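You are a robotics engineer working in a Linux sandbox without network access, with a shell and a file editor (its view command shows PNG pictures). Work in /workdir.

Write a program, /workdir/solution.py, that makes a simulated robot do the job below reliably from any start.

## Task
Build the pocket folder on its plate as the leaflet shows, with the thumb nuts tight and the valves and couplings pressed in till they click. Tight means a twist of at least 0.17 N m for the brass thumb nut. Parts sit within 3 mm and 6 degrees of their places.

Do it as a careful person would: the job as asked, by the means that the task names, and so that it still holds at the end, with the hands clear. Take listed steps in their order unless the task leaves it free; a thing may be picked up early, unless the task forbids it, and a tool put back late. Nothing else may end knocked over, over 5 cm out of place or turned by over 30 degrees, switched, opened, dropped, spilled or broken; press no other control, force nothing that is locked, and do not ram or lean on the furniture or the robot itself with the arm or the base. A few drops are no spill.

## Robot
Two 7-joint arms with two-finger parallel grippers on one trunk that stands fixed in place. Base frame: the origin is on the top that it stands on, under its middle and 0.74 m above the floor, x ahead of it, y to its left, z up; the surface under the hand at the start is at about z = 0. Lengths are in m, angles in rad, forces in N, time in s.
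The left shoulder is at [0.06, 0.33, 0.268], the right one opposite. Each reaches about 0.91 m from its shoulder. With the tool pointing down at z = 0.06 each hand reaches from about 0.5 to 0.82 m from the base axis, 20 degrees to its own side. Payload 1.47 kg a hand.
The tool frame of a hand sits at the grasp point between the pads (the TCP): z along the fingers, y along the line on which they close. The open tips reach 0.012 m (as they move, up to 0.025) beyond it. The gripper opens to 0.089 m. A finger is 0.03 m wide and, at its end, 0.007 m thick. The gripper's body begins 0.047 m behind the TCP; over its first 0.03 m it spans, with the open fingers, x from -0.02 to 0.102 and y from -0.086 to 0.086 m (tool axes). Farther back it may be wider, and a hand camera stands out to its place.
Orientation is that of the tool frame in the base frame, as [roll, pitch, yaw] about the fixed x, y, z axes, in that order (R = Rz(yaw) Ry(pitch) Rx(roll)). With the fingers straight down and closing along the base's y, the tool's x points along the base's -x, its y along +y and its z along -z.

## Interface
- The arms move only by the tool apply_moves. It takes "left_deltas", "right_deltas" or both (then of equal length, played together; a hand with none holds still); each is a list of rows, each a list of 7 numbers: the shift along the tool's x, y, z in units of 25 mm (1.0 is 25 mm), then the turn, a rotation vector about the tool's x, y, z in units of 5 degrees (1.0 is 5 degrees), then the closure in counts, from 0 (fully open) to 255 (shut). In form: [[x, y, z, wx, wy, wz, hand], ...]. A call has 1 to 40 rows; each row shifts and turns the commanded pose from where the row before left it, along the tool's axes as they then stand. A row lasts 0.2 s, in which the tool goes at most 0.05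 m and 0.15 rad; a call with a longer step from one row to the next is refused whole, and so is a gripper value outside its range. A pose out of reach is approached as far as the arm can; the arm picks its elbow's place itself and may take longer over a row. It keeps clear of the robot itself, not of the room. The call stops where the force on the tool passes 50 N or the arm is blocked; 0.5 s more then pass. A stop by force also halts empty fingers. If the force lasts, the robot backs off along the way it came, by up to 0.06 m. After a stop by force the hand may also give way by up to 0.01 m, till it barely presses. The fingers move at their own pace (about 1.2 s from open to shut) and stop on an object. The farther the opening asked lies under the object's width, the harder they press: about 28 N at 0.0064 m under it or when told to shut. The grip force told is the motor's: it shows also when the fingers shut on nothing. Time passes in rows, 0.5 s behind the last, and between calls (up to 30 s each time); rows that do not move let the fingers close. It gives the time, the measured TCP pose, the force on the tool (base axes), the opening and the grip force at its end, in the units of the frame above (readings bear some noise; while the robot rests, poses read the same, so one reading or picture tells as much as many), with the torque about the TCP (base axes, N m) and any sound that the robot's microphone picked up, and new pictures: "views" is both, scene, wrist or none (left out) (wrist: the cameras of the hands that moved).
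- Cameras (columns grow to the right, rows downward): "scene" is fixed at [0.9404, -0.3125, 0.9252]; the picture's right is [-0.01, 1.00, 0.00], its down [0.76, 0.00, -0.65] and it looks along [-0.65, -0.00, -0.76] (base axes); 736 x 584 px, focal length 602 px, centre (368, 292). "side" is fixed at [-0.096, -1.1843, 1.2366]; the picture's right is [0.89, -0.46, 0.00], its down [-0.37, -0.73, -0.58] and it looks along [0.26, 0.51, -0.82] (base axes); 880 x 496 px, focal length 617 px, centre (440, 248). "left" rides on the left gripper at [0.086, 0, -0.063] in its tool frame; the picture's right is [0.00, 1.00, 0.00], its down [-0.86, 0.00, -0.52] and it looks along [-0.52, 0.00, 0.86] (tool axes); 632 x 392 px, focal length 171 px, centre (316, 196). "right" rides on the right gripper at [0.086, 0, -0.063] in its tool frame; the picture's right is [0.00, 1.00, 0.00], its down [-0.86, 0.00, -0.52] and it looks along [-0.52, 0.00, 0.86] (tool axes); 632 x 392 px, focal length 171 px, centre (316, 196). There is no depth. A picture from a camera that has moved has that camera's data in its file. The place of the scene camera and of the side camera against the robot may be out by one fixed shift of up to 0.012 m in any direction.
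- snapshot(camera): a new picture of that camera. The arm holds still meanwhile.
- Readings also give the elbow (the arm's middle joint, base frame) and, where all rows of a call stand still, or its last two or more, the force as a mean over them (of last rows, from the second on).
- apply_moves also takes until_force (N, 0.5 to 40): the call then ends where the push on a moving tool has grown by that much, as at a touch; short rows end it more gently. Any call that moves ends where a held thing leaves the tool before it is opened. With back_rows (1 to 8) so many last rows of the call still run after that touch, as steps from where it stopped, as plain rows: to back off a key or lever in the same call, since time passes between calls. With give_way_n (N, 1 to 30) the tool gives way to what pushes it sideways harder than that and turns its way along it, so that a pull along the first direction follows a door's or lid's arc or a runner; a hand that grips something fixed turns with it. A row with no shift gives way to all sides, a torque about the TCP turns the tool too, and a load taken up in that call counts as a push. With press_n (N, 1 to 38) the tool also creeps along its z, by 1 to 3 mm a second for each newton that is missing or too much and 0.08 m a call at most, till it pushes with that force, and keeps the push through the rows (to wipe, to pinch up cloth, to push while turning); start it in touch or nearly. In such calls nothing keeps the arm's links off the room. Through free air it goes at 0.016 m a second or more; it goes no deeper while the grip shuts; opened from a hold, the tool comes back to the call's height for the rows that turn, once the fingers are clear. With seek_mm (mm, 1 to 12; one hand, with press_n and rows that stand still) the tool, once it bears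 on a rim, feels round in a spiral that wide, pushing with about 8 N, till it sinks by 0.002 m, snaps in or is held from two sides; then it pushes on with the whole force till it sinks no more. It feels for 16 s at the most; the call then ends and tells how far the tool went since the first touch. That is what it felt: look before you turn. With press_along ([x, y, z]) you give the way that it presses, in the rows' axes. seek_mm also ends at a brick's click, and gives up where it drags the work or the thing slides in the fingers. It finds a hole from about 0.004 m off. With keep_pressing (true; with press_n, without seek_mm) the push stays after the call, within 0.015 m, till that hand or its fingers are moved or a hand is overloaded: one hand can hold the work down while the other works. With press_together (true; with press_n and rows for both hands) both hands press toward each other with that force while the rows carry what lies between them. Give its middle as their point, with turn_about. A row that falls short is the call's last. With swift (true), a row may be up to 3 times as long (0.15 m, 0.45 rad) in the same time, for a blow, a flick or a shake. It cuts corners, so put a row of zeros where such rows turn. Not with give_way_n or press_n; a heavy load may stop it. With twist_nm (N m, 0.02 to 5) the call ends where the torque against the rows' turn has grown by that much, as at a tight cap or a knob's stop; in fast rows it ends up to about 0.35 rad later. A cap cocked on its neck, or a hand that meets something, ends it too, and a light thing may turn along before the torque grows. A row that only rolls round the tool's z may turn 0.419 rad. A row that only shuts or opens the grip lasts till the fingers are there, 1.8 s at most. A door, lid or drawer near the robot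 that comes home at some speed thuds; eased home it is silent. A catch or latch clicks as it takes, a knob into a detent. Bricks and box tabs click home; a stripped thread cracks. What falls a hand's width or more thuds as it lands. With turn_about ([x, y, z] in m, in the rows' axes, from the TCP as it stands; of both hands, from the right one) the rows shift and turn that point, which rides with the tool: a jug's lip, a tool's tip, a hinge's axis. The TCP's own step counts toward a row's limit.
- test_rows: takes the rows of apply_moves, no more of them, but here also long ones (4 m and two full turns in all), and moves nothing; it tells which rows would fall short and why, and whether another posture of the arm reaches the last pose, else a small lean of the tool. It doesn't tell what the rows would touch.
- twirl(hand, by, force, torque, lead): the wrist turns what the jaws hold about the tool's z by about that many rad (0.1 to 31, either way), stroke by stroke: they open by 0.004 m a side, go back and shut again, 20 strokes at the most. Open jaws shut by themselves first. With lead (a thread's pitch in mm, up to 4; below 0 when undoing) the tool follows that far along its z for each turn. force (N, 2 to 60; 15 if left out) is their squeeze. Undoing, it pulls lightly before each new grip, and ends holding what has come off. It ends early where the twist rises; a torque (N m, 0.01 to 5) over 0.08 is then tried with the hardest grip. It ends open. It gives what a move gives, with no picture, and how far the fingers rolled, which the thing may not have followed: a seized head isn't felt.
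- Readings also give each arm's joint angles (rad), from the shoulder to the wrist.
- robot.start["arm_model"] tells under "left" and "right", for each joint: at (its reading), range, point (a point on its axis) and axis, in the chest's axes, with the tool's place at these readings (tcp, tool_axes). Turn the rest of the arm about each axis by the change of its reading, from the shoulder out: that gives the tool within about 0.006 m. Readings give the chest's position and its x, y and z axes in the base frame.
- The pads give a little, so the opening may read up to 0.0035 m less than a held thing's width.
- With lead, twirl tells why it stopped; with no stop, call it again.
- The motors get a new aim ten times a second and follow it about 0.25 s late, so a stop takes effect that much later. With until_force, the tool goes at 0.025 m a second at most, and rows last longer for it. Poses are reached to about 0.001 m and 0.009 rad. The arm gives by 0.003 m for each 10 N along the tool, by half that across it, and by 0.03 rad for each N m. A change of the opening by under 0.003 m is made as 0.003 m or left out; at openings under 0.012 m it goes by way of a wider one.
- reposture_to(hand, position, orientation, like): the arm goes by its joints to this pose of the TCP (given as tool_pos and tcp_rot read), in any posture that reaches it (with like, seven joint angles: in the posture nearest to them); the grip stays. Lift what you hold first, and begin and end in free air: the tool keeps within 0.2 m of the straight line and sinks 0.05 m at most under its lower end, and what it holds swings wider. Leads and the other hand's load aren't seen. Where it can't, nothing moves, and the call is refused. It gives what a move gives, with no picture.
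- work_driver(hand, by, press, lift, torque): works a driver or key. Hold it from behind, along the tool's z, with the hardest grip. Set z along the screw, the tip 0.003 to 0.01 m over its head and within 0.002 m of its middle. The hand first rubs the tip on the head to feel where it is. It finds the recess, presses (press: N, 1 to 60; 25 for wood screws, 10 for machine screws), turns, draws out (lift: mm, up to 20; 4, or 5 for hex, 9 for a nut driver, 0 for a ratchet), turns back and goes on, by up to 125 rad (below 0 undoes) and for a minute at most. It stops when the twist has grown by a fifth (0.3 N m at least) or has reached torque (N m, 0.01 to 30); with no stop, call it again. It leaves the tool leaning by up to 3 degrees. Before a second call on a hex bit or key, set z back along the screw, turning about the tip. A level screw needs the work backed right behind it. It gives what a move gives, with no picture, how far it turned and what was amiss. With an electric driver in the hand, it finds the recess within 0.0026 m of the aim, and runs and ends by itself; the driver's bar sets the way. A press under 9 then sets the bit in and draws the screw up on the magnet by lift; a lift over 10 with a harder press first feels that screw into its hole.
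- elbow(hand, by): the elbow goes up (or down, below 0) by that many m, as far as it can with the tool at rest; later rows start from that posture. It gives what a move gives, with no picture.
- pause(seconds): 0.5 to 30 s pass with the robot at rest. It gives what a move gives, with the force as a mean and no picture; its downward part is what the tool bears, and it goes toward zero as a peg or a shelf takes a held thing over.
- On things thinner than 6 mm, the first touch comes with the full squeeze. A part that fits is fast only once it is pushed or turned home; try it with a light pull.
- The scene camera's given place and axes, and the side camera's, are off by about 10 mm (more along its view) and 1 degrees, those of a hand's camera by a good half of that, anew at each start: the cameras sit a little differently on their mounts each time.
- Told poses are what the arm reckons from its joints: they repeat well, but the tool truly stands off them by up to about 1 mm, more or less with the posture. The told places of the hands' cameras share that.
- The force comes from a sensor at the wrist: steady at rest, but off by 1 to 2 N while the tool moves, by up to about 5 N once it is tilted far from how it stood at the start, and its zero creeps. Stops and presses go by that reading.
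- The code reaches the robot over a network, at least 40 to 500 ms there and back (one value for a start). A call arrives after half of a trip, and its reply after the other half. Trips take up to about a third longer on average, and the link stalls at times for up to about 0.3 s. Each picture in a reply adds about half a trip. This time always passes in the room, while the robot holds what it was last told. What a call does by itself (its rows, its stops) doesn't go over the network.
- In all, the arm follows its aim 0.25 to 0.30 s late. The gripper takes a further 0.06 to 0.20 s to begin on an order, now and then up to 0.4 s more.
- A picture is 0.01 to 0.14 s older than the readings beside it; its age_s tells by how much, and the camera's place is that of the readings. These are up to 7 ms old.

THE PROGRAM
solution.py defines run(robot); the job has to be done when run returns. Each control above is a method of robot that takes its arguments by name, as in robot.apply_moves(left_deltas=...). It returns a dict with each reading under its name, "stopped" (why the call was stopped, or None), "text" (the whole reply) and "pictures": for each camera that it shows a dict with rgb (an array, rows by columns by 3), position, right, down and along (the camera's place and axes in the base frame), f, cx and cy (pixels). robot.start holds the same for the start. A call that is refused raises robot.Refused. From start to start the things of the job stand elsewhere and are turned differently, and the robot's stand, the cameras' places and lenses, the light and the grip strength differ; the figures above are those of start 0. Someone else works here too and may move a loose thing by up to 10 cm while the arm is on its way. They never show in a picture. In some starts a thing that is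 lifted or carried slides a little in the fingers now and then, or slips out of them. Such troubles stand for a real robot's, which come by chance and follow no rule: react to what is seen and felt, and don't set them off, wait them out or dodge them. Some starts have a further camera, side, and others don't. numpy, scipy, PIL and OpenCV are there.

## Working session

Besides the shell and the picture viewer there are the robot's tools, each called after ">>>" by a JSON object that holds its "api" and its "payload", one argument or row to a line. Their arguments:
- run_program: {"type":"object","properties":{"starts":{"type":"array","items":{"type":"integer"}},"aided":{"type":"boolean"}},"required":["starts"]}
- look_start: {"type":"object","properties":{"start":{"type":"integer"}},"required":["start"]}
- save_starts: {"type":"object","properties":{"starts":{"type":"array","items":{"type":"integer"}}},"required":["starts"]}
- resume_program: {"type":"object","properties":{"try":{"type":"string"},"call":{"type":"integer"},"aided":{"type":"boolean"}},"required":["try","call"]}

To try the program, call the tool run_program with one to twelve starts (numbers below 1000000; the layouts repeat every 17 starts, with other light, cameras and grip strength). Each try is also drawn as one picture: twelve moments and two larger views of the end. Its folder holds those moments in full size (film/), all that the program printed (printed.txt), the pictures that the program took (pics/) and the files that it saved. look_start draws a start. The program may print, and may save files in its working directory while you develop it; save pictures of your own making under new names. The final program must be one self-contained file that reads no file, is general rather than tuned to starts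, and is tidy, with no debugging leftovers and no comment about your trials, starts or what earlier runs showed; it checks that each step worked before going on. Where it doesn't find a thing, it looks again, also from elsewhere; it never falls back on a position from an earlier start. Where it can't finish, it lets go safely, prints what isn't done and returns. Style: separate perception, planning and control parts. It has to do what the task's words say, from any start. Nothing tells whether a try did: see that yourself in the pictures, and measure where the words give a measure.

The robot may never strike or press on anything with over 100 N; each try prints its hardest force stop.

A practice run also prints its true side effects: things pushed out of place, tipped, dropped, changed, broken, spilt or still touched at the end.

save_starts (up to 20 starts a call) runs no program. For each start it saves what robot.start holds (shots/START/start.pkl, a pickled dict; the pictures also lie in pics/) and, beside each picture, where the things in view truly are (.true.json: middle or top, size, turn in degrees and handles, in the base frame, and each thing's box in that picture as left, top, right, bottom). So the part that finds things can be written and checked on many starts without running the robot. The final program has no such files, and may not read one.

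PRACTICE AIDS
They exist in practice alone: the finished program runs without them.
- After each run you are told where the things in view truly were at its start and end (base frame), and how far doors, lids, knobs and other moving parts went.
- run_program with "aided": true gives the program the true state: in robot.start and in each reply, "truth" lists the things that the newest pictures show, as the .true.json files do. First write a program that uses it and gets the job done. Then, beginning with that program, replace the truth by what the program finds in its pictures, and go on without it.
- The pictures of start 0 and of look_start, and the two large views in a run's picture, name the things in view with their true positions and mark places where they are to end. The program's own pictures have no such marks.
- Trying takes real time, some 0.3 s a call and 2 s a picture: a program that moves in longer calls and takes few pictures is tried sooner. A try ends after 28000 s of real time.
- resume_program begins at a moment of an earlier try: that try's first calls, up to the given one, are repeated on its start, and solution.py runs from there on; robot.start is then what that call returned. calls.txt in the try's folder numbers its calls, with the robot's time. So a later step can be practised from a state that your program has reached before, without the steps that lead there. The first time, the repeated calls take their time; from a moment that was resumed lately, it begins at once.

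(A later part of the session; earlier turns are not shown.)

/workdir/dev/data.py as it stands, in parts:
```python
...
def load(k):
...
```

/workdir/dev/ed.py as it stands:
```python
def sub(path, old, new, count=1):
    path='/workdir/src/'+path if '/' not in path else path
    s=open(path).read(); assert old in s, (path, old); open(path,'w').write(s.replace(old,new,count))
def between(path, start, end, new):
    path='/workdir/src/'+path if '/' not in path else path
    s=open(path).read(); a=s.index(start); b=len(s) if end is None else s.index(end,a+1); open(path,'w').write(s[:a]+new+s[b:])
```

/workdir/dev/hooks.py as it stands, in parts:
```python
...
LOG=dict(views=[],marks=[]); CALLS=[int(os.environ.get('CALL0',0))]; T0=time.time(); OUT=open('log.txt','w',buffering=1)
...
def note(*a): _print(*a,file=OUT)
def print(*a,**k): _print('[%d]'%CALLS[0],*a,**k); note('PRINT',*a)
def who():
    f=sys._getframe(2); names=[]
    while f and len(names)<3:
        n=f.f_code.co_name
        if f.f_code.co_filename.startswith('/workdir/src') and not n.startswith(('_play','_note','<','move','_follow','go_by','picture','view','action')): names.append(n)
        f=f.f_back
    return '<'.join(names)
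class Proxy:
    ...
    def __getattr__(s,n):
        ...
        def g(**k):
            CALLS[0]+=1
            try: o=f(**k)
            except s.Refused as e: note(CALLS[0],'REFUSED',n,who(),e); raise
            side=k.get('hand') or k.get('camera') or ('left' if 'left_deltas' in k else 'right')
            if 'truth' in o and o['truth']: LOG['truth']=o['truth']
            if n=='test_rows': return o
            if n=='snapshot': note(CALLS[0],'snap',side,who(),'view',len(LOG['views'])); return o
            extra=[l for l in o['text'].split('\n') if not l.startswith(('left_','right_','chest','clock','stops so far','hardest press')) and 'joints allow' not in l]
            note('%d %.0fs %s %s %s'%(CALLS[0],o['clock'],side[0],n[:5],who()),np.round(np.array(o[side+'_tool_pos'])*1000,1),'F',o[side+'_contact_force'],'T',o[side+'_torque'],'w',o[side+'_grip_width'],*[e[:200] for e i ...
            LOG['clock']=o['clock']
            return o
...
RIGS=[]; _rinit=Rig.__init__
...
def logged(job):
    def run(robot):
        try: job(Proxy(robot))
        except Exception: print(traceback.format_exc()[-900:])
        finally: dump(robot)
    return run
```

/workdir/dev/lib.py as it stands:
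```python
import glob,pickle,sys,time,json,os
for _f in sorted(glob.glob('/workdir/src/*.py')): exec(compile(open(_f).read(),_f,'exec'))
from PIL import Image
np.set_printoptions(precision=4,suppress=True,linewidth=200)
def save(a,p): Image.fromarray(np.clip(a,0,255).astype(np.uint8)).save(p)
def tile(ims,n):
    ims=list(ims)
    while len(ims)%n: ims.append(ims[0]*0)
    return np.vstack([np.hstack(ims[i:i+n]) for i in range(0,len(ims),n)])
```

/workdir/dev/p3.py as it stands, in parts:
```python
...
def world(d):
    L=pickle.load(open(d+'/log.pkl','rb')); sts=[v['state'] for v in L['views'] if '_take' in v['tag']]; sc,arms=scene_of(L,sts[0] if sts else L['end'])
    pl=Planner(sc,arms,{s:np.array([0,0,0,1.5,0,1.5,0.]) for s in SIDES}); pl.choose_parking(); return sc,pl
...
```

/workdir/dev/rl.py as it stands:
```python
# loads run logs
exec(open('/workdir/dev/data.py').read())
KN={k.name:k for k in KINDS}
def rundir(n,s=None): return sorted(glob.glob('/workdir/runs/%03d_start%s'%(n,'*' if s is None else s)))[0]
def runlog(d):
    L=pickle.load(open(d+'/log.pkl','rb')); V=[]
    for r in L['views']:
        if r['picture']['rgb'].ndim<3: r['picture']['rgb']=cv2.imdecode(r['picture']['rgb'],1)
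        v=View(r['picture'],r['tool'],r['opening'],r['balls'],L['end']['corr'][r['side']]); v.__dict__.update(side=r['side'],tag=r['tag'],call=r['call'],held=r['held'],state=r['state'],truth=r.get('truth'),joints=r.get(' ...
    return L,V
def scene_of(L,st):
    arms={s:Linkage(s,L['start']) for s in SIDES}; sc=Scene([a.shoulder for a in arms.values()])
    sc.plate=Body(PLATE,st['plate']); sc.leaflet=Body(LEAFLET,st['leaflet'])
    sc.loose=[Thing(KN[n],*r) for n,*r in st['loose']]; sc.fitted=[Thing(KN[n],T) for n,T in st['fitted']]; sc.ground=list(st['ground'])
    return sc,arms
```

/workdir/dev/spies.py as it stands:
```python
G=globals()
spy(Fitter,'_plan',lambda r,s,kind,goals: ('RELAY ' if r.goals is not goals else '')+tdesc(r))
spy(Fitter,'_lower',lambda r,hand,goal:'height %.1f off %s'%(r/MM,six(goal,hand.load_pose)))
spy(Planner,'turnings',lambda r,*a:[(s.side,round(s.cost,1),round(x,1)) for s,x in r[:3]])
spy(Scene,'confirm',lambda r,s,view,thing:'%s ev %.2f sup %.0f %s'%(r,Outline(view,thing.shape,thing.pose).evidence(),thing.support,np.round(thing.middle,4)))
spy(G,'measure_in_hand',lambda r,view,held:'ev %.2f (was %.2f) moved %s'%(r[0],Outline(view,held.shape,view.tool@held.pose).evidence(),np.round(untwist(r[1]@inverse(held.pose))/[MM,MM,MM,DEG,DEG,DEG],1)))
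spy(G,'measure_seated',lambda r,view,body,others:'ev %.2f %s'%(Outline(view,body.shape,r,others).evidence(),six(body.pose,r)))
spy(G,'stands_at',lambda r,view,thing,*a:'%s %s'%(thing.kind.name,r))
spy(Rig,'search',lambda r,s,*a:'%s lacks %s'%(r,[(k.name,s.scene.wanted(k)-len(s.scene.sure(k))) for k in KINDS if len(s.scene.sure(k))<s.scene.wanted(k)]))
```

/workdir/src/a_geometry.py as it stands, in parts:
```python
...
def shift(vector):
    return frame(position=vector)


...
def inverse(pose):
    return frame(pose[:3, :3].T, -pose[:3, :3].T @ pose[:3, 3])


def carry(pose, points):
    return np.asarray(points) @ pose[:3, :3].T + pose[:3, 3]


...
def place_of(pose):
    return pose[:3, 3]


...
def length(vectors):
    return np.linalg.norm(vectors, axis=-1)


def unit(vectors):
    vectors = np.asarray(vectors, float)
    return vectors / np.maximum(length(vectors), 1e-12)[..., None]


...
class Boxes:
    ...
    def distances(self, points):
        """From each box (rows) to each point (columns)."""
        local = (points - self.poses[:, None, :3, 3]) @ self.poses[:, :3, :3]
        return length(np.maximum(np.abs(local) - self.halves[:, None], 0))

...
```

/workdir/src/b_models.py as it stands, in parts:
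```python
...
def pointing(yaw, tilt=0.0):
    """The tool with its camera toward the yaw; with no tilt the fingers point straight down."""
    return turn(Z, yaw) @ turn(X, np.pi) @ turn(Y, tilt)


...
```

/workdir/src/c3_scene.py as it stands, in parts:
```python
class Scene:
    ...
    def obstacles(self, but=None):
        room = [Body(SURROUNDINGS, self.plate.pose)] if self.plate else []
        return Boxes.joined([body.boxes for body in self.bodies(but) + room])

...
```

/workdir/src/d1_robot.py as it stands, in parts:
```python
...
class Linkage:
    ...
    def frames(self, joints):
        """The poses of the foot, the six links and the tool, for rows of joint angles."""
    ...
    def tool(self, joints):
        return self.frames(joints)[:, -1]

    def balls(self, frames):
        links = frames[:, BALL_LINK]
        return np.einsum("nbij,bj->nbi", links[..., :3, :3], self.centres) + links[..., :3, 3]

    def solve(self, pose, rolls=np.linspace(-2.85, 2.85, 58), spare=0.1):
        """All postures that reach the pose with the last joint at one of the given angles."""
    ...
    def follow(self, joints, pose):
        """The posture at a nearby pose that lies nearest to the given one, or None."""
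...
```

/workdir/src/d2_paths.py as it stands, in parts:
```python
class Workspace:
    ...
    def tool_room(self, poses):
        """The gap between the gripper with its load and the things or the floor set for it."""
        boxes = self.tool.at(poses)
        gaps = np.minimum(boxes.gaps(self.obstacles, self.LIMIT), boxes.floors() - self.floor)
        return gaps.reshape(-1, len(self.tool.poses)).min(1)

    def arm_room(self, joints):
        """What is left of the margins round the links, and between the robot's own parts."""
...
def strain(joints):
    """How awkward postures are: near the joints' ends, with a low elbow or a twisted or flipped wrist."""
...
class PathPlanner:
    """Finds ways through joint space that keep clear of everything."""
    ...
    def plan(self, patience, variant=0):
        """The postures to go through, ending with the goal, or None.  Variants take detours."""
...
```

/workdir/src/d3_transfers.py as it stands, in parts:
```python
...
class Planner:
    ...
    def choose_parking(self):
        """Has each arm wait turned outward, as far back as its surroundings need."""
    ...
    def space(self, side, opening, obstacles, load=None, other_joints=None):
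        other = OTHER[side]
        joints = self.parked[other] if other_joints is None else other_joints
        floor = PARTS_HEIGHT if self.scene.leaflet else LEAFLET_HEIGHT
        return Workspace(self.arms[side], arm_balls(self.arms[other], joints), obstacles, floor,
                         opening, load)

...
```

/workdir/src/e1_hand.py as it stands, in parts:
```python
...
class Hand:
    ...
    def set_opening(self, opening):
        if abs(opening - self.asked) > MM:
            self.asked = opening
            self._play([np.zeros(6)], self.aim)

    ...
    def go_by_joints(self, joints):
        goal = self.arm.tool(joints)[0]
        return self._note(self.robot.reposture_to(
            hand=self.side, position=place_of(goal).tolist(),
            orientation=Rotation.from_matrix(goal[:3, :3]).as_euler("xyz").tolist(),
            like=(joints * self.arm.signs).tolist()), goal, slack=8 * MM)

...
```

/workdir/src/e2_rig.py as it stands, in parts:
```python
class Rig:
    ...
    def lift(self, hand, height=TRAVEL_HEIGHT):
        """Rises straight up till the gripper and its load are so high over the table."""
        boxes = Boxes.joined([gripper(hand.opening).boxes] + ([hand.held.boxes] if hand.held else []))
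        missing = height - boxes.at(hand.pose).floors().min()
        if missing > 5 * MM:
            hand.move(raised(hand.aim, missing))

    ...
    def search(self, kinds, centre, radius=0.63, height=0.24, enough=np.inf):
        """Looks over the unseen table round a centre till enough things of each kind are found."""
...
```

```bash
cd /workdir; python - <<'E'
exec(open('/workdir/dev/ed.py').read())
sub('/workdir/dev/hooks.py',"note(CALLS[0],'REFUSED',n,who(),e); raise","note(CALLS[0],'REFUSED',n,who(),str(e)[:30],np.round(k.get('position',0),3),np.round(k.get('like',0),2)); LOG.setdefault('refused',[]).append((k,RIGS[-1].postures,RIGS[-1].hands[k.get('hand','left')].opening)); raise")
E
cat > solution.py <<'E'
exec(open('/workdir/dev/hooks.py').read())
exec(open('/workdir/dev/rl.py').read().split("exec(open('/workdir/dev/data.py').read())")[1])
def job(robot):
    rig=Rig(robot); k=int(os.getcwd().split('start')[-1]); L=pickle.load(open(rundir(18,k)+'/log.pkl','rb')); sc,_=scene_of(L,L['end'])
    rig.scene=rig.planner.scene=sc; pl=rig.planner
    for h in rig.hands.values(): rig.lift(h,0.36)
    pl.choose_parking(); side='right' if k==37 else 'left'; hand=rig.use(side); hand.set_opening(0.03); other=rig.hands[OTHER[side]]
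    rnd=np.random.default_rng(k); R=[]; LOG['R']=R; LOG['other']=other.joints
    sp=pl.space(side,0.03,sc.obstacles())
    while time.time()-T0<420:
        a=rnd.uniform(-1.9,1.9); r=rnd.uniform(0.07,0.25); c=other.arm.shoulder*(1,1,0) if rnd.random()<0.8 else np.zeros(3)
        pose=shift(c+(r*np.cos(a),r*np.sin(a),rnd.uniform(0.095,0.15)))@pointing(rnd.uniform(-np.pi,np.pi),rnd.choice([0,0,0,15,30,-30,-15,45,58])*DEG)
        if sp.tool_room(pose)[0]<0.015: continue
        J=hand.arm.solve(pose)
        if not len(J): continue
        J=J[(sp.arm_room(J)>0)&(strain(J)<2.5)]
        if not len(J): continue
        q=J[np.argmin(strain(J)+rnd.uniform(0,0.5,len(J)))]
        path=PathPlanner(sp,hand.joints,q).plan(60)
        for i,j in enumerate(path or []):
            a0=hand.joints
            try: o=hand.go_by_joints(j); res=o['stopped'] or 'ok'
            except robot.Refused as e: res='refused '+str(e)
            R.append(dict(side=side,a=a0,b=j,got=hand.joints,res=res,last=i==len(path)-1))
            if res!='ok' or np.abs(hand.joints-j).max()>0.3: break
        else:
            if path:
                R[-1]['tests']=[]
                for dz in (0,-0.4):
                    d=unit(unit((c-place_of(hand.pose))*(1,1,0))+dz*Z)*0.005; o=robot.test_rows(**{side+'_deltas':[[*(d@hand.pose[:3,:3]/0.025),0,0,0,170]]*36}); R[-1]['tests'].append((d,o['text']))
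    print(len(R),sum(r['res']!='ok' for r in R))
run=logged(job)
E
```

```text
(no output)
```

>>> {"api": "run_program", "payload": {
  "starts": [37,34]
}}

```text
start 37: the program ran to its end; ended at 485 s after 364 calls; force stops 0; side effects: none; picture: runs/022_start37/film.png
truly, at the start (base frame, m): pocket template middle [0.564, 0.542, 0.013], turned 70.0 degrees; long folding bar middle [0.029, 0.591, 0.014], turned -89.0 degrees; air cylinder middle [0.207, -0.118, 0.015], turned -65.0 degrees; short folding bar middle [0.225, 0.597, 0.014], turned -107.0 degrees; air cylinder middle [0.253, -0.289, 0.015], turned -13.0 degrees; short folding bar middle [0.003, 0.432, 0.014], turned -132.0 degrees; air cylinder middle [0.403, -0.308, 0.015], turned 141.0 degrees; long folding bar middle [0.384, 0.512, 0.014], turned -20.0 degrees; air cylinder middle [0.568, -0.088, 0.015], turned 95.0 degrees; air manifold middle [0.328, 0.692, 0.011], turned -161.0 degrees; brass thumb nut middle [0.196, -0.236, 0.007], turned 167.0 degrees; throttle valve middle [0.354, -0.213, 0.007], turned -57.0 degrees; brass thumb nut middle [0.183, -0.041, 0.007], turned -113.0 degrees; throttle valve middle [0.439, -0.015, 0.007], turned -6.0 degrees; brass thumb nut middle [0.086, 0.028, 0.007], turned 16.0 degrees; throttle valve middle [0.297, -0.204, 0.007], turned 145.0 degrees
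truly, at the end (base frame, m): pocket template middle [0.564, 0.542, 0.013], turned 70.0 degrees; long folding bar middle [0.029, 0.591, 0.014], turned -89.0 degrees; air cylinder middle [0.207, -0.118, 0.015], turned -65.0 degrees; short folding bar middle [0.225, 0.597, 0.014], turned -107.0 degrees; air cylinder middle [0.253, -0.289, 0.015], turned -13.0 degrees; short folding bar middle [0.003, 0.432, 0.014], turned -132.0 degrees; air cylinder middle [0.403, -0.308, 0.015], turned 141.0 degrees; long folding bar middle [0.384, 0.512, 0.014], turned -20.0 degrees; air cylinder middle [0.568, -0.088, 0.015], turned 95.0 degrees; air manifold middle [0.328, 0.692, 0.011], turned -161.0 degrees; brass thumb nut middle [0.196, -0.236, 0.007], turned 167.0 degrees; throttle valve middle [0.354, -0.213, 0.007], turned -57.0 degrees; brass thumb nut middle [0.183, -0.041, 0.007], turned -113.0 degrees; throttle valve middle [0.439, -0.015, 0.007], turned -6.0 degrees; brass thumb nut middle [0.086, 0.028, 0.007], turned 16.0 degrees; throttle valve middle [0.297, -0.204, 0.007], turned 145.0 degrees
[364] 179 13
[364] fitted 0, clock 484 cpu 12 real 422 views 0

start 34: the program ran to its end; ended at 461 s after 389 calls; force stops 0; side effects: none; picture: runs/022_start34/film.png
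truly, at the start (base frame, m): pocket template middle [0.391, 0.017, 0.013], turned 21.0 degrees; long folding bar middle [0.064, -0.148, 0.014], turned -103.0 degrees; air cylinder middle [0.233, -0.559, 0.015], turned -174.0 degrees; short folding bar middle [0.255, 0.103, 0.014], turned -95.0 degrees; air cylinder middle [0.117, -0.537, 0.015], turned -94.0 degrees; short folding bar middle [0.119, 0.012, 0.014], turned 76.0 degrees; air cylinder middle [0.337, -0.756, 0.015], turned -90.0 degrees; long folding bar middle [0.225, -0.017, 0.014], turned 122.0 degrees; air cylinder middle [0.123, -0.838, 0.015], turned 15.0 degrees; air manifold middle [0.428, 0.191, 0.011], turned 0.0 degrees; brass thumb nut middle [0.113, -0.406, 0.007], turned 101.0 degrees; throttle valve middle [0.524, -0.49, 0.007], turned 128.0 degrees; brass thumb nut middle [0.418, -0.721, 0.007], turned 70.0 degrees; throttle valve middle [0.132, -0.627, 0.007], turned -134.0 degrees; brass thumb nut middle [0.31, -0.632, 0.007], turned 118.0 degrees; throttle valve middle [0.152, -0.763, 0.007], turned -122.0 degrees
truly, at the end (base frame, m): pocket template middle [0.391, 0.017, 0.013], turned 21.0 degrees; long folding bar middle [0.064, -0.148, 0.014], turned -103.0 degrees; air cylinder middle [0.233, -0.559, 0.015], turned -174.0 degrees; short folding bar middle [0.255, 0.103, 0.014], turned -95.0 degrees; air cylinder middle [0.117, -0.537, 0.015], turned -94.0 degrees; short folding bar middle [0.119, 0.012, 0.014], turned 76.0 degrees; air cylinder middle [0.337, -0.756, 0.015], turned -90.0 degrees; long folding bar middle [0.225, -0.017, 0.014], turned 122.0 degrees; air cylinder middle [0.123, -0.838, 0.015], turned 15.0 degrees; air manifold middle [0.428, 0.191,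 0.011], turned 0.0 degrees; brass thumb nut middle [0.113, -0.406, 0.007], turned 101.0 degrees; throttle valve middle [0.524, -0.49, 0.007], turned 128.0 degrees; brass thumb nut middle [0.418, -0.721, 0.007], turned 70.0 degrees; throttle valve middle [0.132, -0.627, 0.007], turned -134.0 degrees; brass thumb nut middle [0.31, -0.632, 0.007], turned 118.0 degrees; throttle valve middle [0.152, -0.763, 0.007], turned -122.0 degrees
[389] 181 8
[389] fitted 0, clock 460 cpu 9 real 421 views 0
```

```bash
cd /workdir; cat > dev/t10.py <<'E'
exec(open('/workdir/dev/p3.py').read())
import re
def parts(sp,q):
    fr=sp.arm.frames(q[None]); c=sp.arm.balls(fr)[0]; r=sp.arm.radii; out={}
    M=len(MAST_BALLS)
    for name,B in (('mast',sp.balls[:M]),('oth',sp.balls[M:])):
        d=length(c[:,None]-B[:,:3])-B[:,3]-r[:,None]; d[BALL_LINK<2]=9; i,j=np.unravel_index(d.argmin(),d.shape); out['link-'+name]=(round(d.min()*1000),int(i),int(j))
        d=sp.tool.distances(carry(inverse(fr[0,-1]),B[:,:3]))-B[:,3]; i,j=np.unravel_index(d.argmin(),d.shape); out['tool-'+name]=(round(d.min()*1000),int(i),int(j))
    return out
for k in (37,34):
    L=pickle.load(open(rundir(22,k)+'/log.pkl','rb')); R=L['R']; sc,pl=world(rundir(18,k)); side=R[0]['side']; sp=pl.space(side,0.03,sc.obstacles(),None,L['other'])
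    print(k,L['other'])
    for r in R:
        if r['res']!='ok':
            line=np.linspace(r['a'],r['b'],30); P=[parts(sp,q) for q in line]
            print(r['res'][:7],r['last'],r['b'].round(2),'end',P[-1],'min',[min(p[n][0] for p in P) for n in P[0]])
    ok=[parts(sp,r['got']) for r in R if r['res']=='ok']
    for n in ok[0]: print('ok',n,sorted(p[n] for p in ok)[:14])
    res=[]
    for r in R:
        for d,t in r.get('tests',[]):
            m=re.search(r'row (\d+): ([^;]*);',t)
            if m and 'body' in m.group(2):
                n=int(m.group(1)); q=r['got']; T=sp.arm.tool(q)[0]
                for i in range(1,n+1):
                    q=None if q is None else sp.arm.follow(q,shift(d*i)@T)
                if q is not None:
                    p=parts(sp,q); n=min(p,key=lambda n:p[n]); res.append((n,*p[n]))
    from collections import defaultdict
    D=defaultdict(list)
    for n,v,i,j in res: D[n,i].append(v)
    for key in sorted(D): print(key,sorted(D[key]))
E
OMP_NUM_THREADS=1 python dev/t10.py
```

```text
37 [ 1.342 -0.354  0.178  1.953  0.063  1.538 -0.061]
refused True [ 0.95  1.01  0.79  0.94 -0.66  1.41 -0.15] end {'link-mast': (179, 10, 12), 'tool-mast': (328, 6, 5), 'link-oth': (18, 27, 10), 'tool-oth': (15, 7, 9)} min [179, 328, 18, 15]
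refused False [ 1.55  0.34 -0.14  2.    0.31  1.1  -1.69] end {'link-mast': (121, 23, 17), 'tool-mast': (83, 5, 5), 'link-oth': (24, 29, 10), 'tool-oth': (52, 7, 9)} min [121, 70, 24, 42]
refused True [ 1.44  0.33  0.11  2.08 -0.27  0.51 -2.55] end {'link-mast': (84, 27, 12), 'tool-mast': (92, 10, 5), 'link-oth': (32, 29, 11), 'tool-oth': (15, 8, 8)} min [84, 57, 29, 12]
refused True [ 1.84  0.77 -0.66  1.64  1.93  0.8  -1.95] end {'link-mast': (60, 16, 17), 'tool-mast': (269, 7, 5), 'link-oth': (24, 27, 10), 'tool-oth': (15, 7, 9)} min [60, 255, 24, 12]
refused False [ 1.27  0.7  -0.15  1.47  0.72  1.19 -1.79] end {'link-mast': (155, 16, 17), 'tool-mast': (263, 6, 5), 'link-oth': (89, 27, 10), 'tool-oth': (24, 10, 9)} min [113, 252, 49, 24]
refused True [ 1.67  0.28 -0.2   2.07 -0.16  0.99  2.45] end {'link-mast': (102, 27, 13), 'tool-mast': (101, 6, 5), 'link-oth': (31, 29, 10), 'tool-oth': (48, 7, 9)} min [102, 101, 21, 40]
refused True [ 1.75  0.28 -0.37  1.94 -0.2   1.37 -0.55] end {'link-mast': (122, 23, 18), 'tool-mast': (130, 6, 5), 'link-oth': (18, 29, 10), 'tool-oth': (46, 9, 9)} min [122, 130, 17, 40]
refused True [ 0.44 -0.92  0.75  3.03  1.    1.   -1.65] end {'link-mast': (164, 27, 13), 'tool-mast': (94, 10, 5), 'link-oth': (349, 30, 10), 'tool-oth': (276, 10, 10)} min [163, 58, 252, 241]
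refused True [ 0.89  1.04  0.73  1.28  0.04  1.78 -2.35] end {'link-mast': (180, 10, 12), 'tool-mast': (93, 2, 4), 'link-oth': (16, 28, 9), 'tool-oth': (21, 7, 8)} min [180, 93, 16, 20]
refused True [ 1.23  0.86  0.1   1.31  0.94  0.63 -1.55] end {'link-mast': (141, 16, 15), 'tool-mast': (336, 7, 5), 'link-oth': (29, 27, 9), 'tool-oth': (39, 7, 9)} min [141, 294, 29, 39]
refused True [ 0.82  1.3   0.99  1.2  -0.07  0.32 -1.15] end {'link-mast': (178, 10, 11), 'tool-mast': (337, 7, 5), 'link-oth': (25, 27, 9), 'tool-oth': (34, 7, 9)} min [178, 337, 25, 34]
refused True [1.18 0.54 0.16 1.77 0.62 0.59 1.75] end {'link-mast': (173, 16, 18), 'tool-mast': (251, 6, 5), 'link-oth': (51, 27, 10), 'tool-oth': (17, 8, 9)} min [124, 150, 49, 14]
refused False [ 0.68  0.41  0.85  2.02 -0.42  0.94 -1.21] end {'link-mast': (133, 27, 13), 'tool-mast': (118, 6, 5), 'link-oth': (20, 29, 10), 'tool-oth': (34, 7, 9)} min [35, 54, 18, 34]
ok link-mast [(10, 27, 14), (15, 27, 14), (17, 27, 15), (20, 27, 13), (21, 23, 17), (22, 27, 8), (22, 27, 15), (25, 23, 18), (27, 27, 12), (34, 23, 17), (35, 27, 14), (35, 27, 15), (36, 23, 17), (37, 27, 13)]
ok tool-mast [(15, 10, 8), (19, 6, 8), (23, 6, 8), (23, 6, 8), (33, 6, 7), (33, 7, 9), (34, 7, 9), (36, 6, 7), (36, 8, 8), (37, 10, 15), (38, 6, 5), (42, 10, 10), (45, 10, 8), (46, 6, 5)]
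ok link-oth [(18, 26, 13), (18, 27, 10), (18, 29, 12), (20, 29, 13), (21, 27, 10), (23, 26, 12), (24, 29, 10), (29, 29, 10), (29, 29, 11), (32, 29, 11), (33, 29, 10), (36, 29, 10), (38, 29, 11), (38, 29, 13)]
ok tool-oth [(16, 7, 9), (17, 7, 9), (21, 9, 9), (24, 10, 9), (25, 8, 9), (26, 7, 11), (26, 10, 6), (27, 9, 9), (28, 6, 6), (28, 7, 9), (29, 8, 9), (30, 7, 9), (31, 10, 9), (34, 6, 5)]
('link-mast', 16) [6]
('link-mast', 22) [-44]
('link-mast', 23) [-52, -31, -28]
('link-mast', 24) [-52, -48, -44, -29]
('link-mast', 27) [-30, -30, -7, -4, -3, 19]
('link-oth', 26) [4, 12]
('tool-mast', 0) [-12, -12, -12, 3, 5]
('tool-mast', 2) [-16, -9, -6, -4, -3, 10]
('tool-mast', 3) [6, 10]
('tool-mast', 5) [-8, 0, 5]
('tool-mast', 6) [-19, -18, -15, -10, -9, -7, -5, -2, -1, -1]
('tool-mast', 7) [-23, -20, -18, -18, -17, -15, -13, -11, -7]
('tool-mast', 8) [-20, -19, -17, -14, -13, -9, -6]
('tool-mast', 10) [-19, -17, -15, -12, -11, -11, -11, -1]
('tool-oth', 0) [31]
('tool-oth', 2) [15, 15, 31]
('tool-oth', 4) [22]
('tool-oth', 5) [16, 19]
('tool-oth', 6) [3, 7, 7, 8, 8, 15]
('tool-oth', 7) [5, 14]
('tool-oth', 8) [-2]
('tool-oth', 9) [1]
('tool-oth', 10) [17]
34 [-1.772 -0.354  0.155  1.955  0.056  1.538 -0.054]
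refused False [-1.61  0.39  0.19  1.93 -0.03  1.05  1.78] end {'link-mast': (114, 23, 17), 'tool-mast': (115, 10, 5), 'link-oth': (28, 29, 11), 'tool-oth': (58, 7, 8)} min [114, 107, 25, 30]
refused True [-1.44  0.31  0.02  1.9   0.08  1.44  0.15] end {'link-mast': (136, 23, 18), 'tool-mast': (92, 4, 5), 'link-oth': (31, 29, 11), 'tool-oth': (65, 9, 8)} min [61, 92, 26, 35]
refused True [-1.16  0.95 -0.21  1.01 -0.38  1.03 -1.75] end {'link-mast': (149, 16, 14), 'tool-mast': (349, 6, 5), 'link-oth': (26, 27, 10), 'tool-oth': (17, 7, 9)} min [149, 347, 26, 17]
refused True [-1.48  0.38  0.09  1.9  -0.28  1.05 -0.75] end {'link-mast': (136, 23, 17), 'tool-mast': (142, 8, 8), 'link-oth': (30, 29, 11), 'tool-oth': (43, 7, 9)} min [126, 118, 30, 33]
refused True [-1.83  0.32  0.39  1.94 -0.15  0.91 -1.65] end {'link-mast': (97, 23, 18), 'tool-mast': (148, 6, 5), 'link-oth': (13, 29, 13), 'tool-oth': (31, 7, 8)} min [24, 148, 13, 20]
refused True [-1.11  0.39 -0.31  1.89  0.15  0.88  2.25] end {'link-mast': (163, 23, 17), 'tool-mast': (132, 10, 8), 'link-oth': (19, 29, 11), 'tool-oth': (26, 7, 9)} min [155, 112, 19, 26]
refused True [-1.43  0.36  0.02  1.93 -0.01  0.85  1.85] end {'link-mast': (132, 23, 17), 'tool-mast': (152, 10, 8), 'link-oth': (20, 29, 11), 'tool-oth': (37, 7, 9)} min [132, 83, 20, 37]
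refused True [-1.53  0.48  0.22  1.71 -0.46  1.39  2.55] end {'link-mast': (139, 21, 19), 'tool-mast': (114, 10, 9), 'link-oth': (16, 29, 10), 'tool-oth': (32, 7, 9)} min [139, 114, 16, 32]
ok link-mast [(12, 27, 13), (14, 27, 15), (14, 27, 15), (22, 27, 14), (23, 27, 12), (24, 21, 18), (26, 27, 15), (27, 27, 14), (28, 27, 15), (34, 27, 14), (35, 27, 14), (40, 27, 14), (44, 27, 14), (45, 23, 18)]
ok tool-mast [(14, 9, 12), (16, 7, 9), (22, 5, 7), (22, 6, 5), (22, 6, 8), (25, 8, 8), (29, 6, 7), (31, 6, 7), (31, 6, 8), (32, 6, 8), (35, 7, 9), (38, 6, 8), (40, 6, 8), (40, 7, 10)]
ok link-oth [(22, 29, 10), (22, 29, 12), (23, 29, 12), (28, 29, 12), (29, 29, 13), (30, 29, 13), (31, 27, 10), (35, 29, 12), (37, 29, 12), (38, 27, 10), (38, 30, 10), (39, 29, 11), (40, 30, 10), (44, 29, 11)]
ok tool-oth [(20, 7, 9), (21, 7, 9), (22, 10, 8), (23, 8, 9), (23, 10, 8), (24, 7, 9), (25, 8, 9), (28, 5, 5), (28, 8, 9), (29, 8, 6), (29, 9, 9), (30, 7, 10), (30, 7, 11), (30, 8, 9)]
('link-mast', 22) [-45]
('link-mast', 23) [-45]
('link-mast', 27) [-44, -43, -24]
('tool-mast', 0) [-12, -8, 4]
('tool-mast', 1) [-12]
('tool-mast', 2) [-15, -10, 1]
('tool-mast', 3) [4]
('tool-mast', 4) [-17]
('tool-mast', 5) [-15, -11, -10, -5]
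('tool-mast', 6) [-24, -22, -22, -21, -21, -19, -18, -18, -18, -17, -16, -15, -13, -10, -9, -9, -8, -8, -7, -7, -7, -6, -5, -2, -2, -1, 0]
('tool-mast', 7) [-12, -12, -9]
('tool-mast', 8) [-13, -10, -9, 3]
('tool-mast', 10) [-17, -15, -12, 18]
('tool-oth', 0) [18, 20]
('tool-oth', 2) [9, 11, 15, 15, 16, 20]
('tool-oth', 4) [8, 9, 10, 12]
('tool-oth', 5) [10, 11]
('tool-oth', 6) [4, 7, 13]
('tool-oth', 7) [3, 10, 11]
('tool-oth', 10) [5, 6, 14, 25, 31]
```

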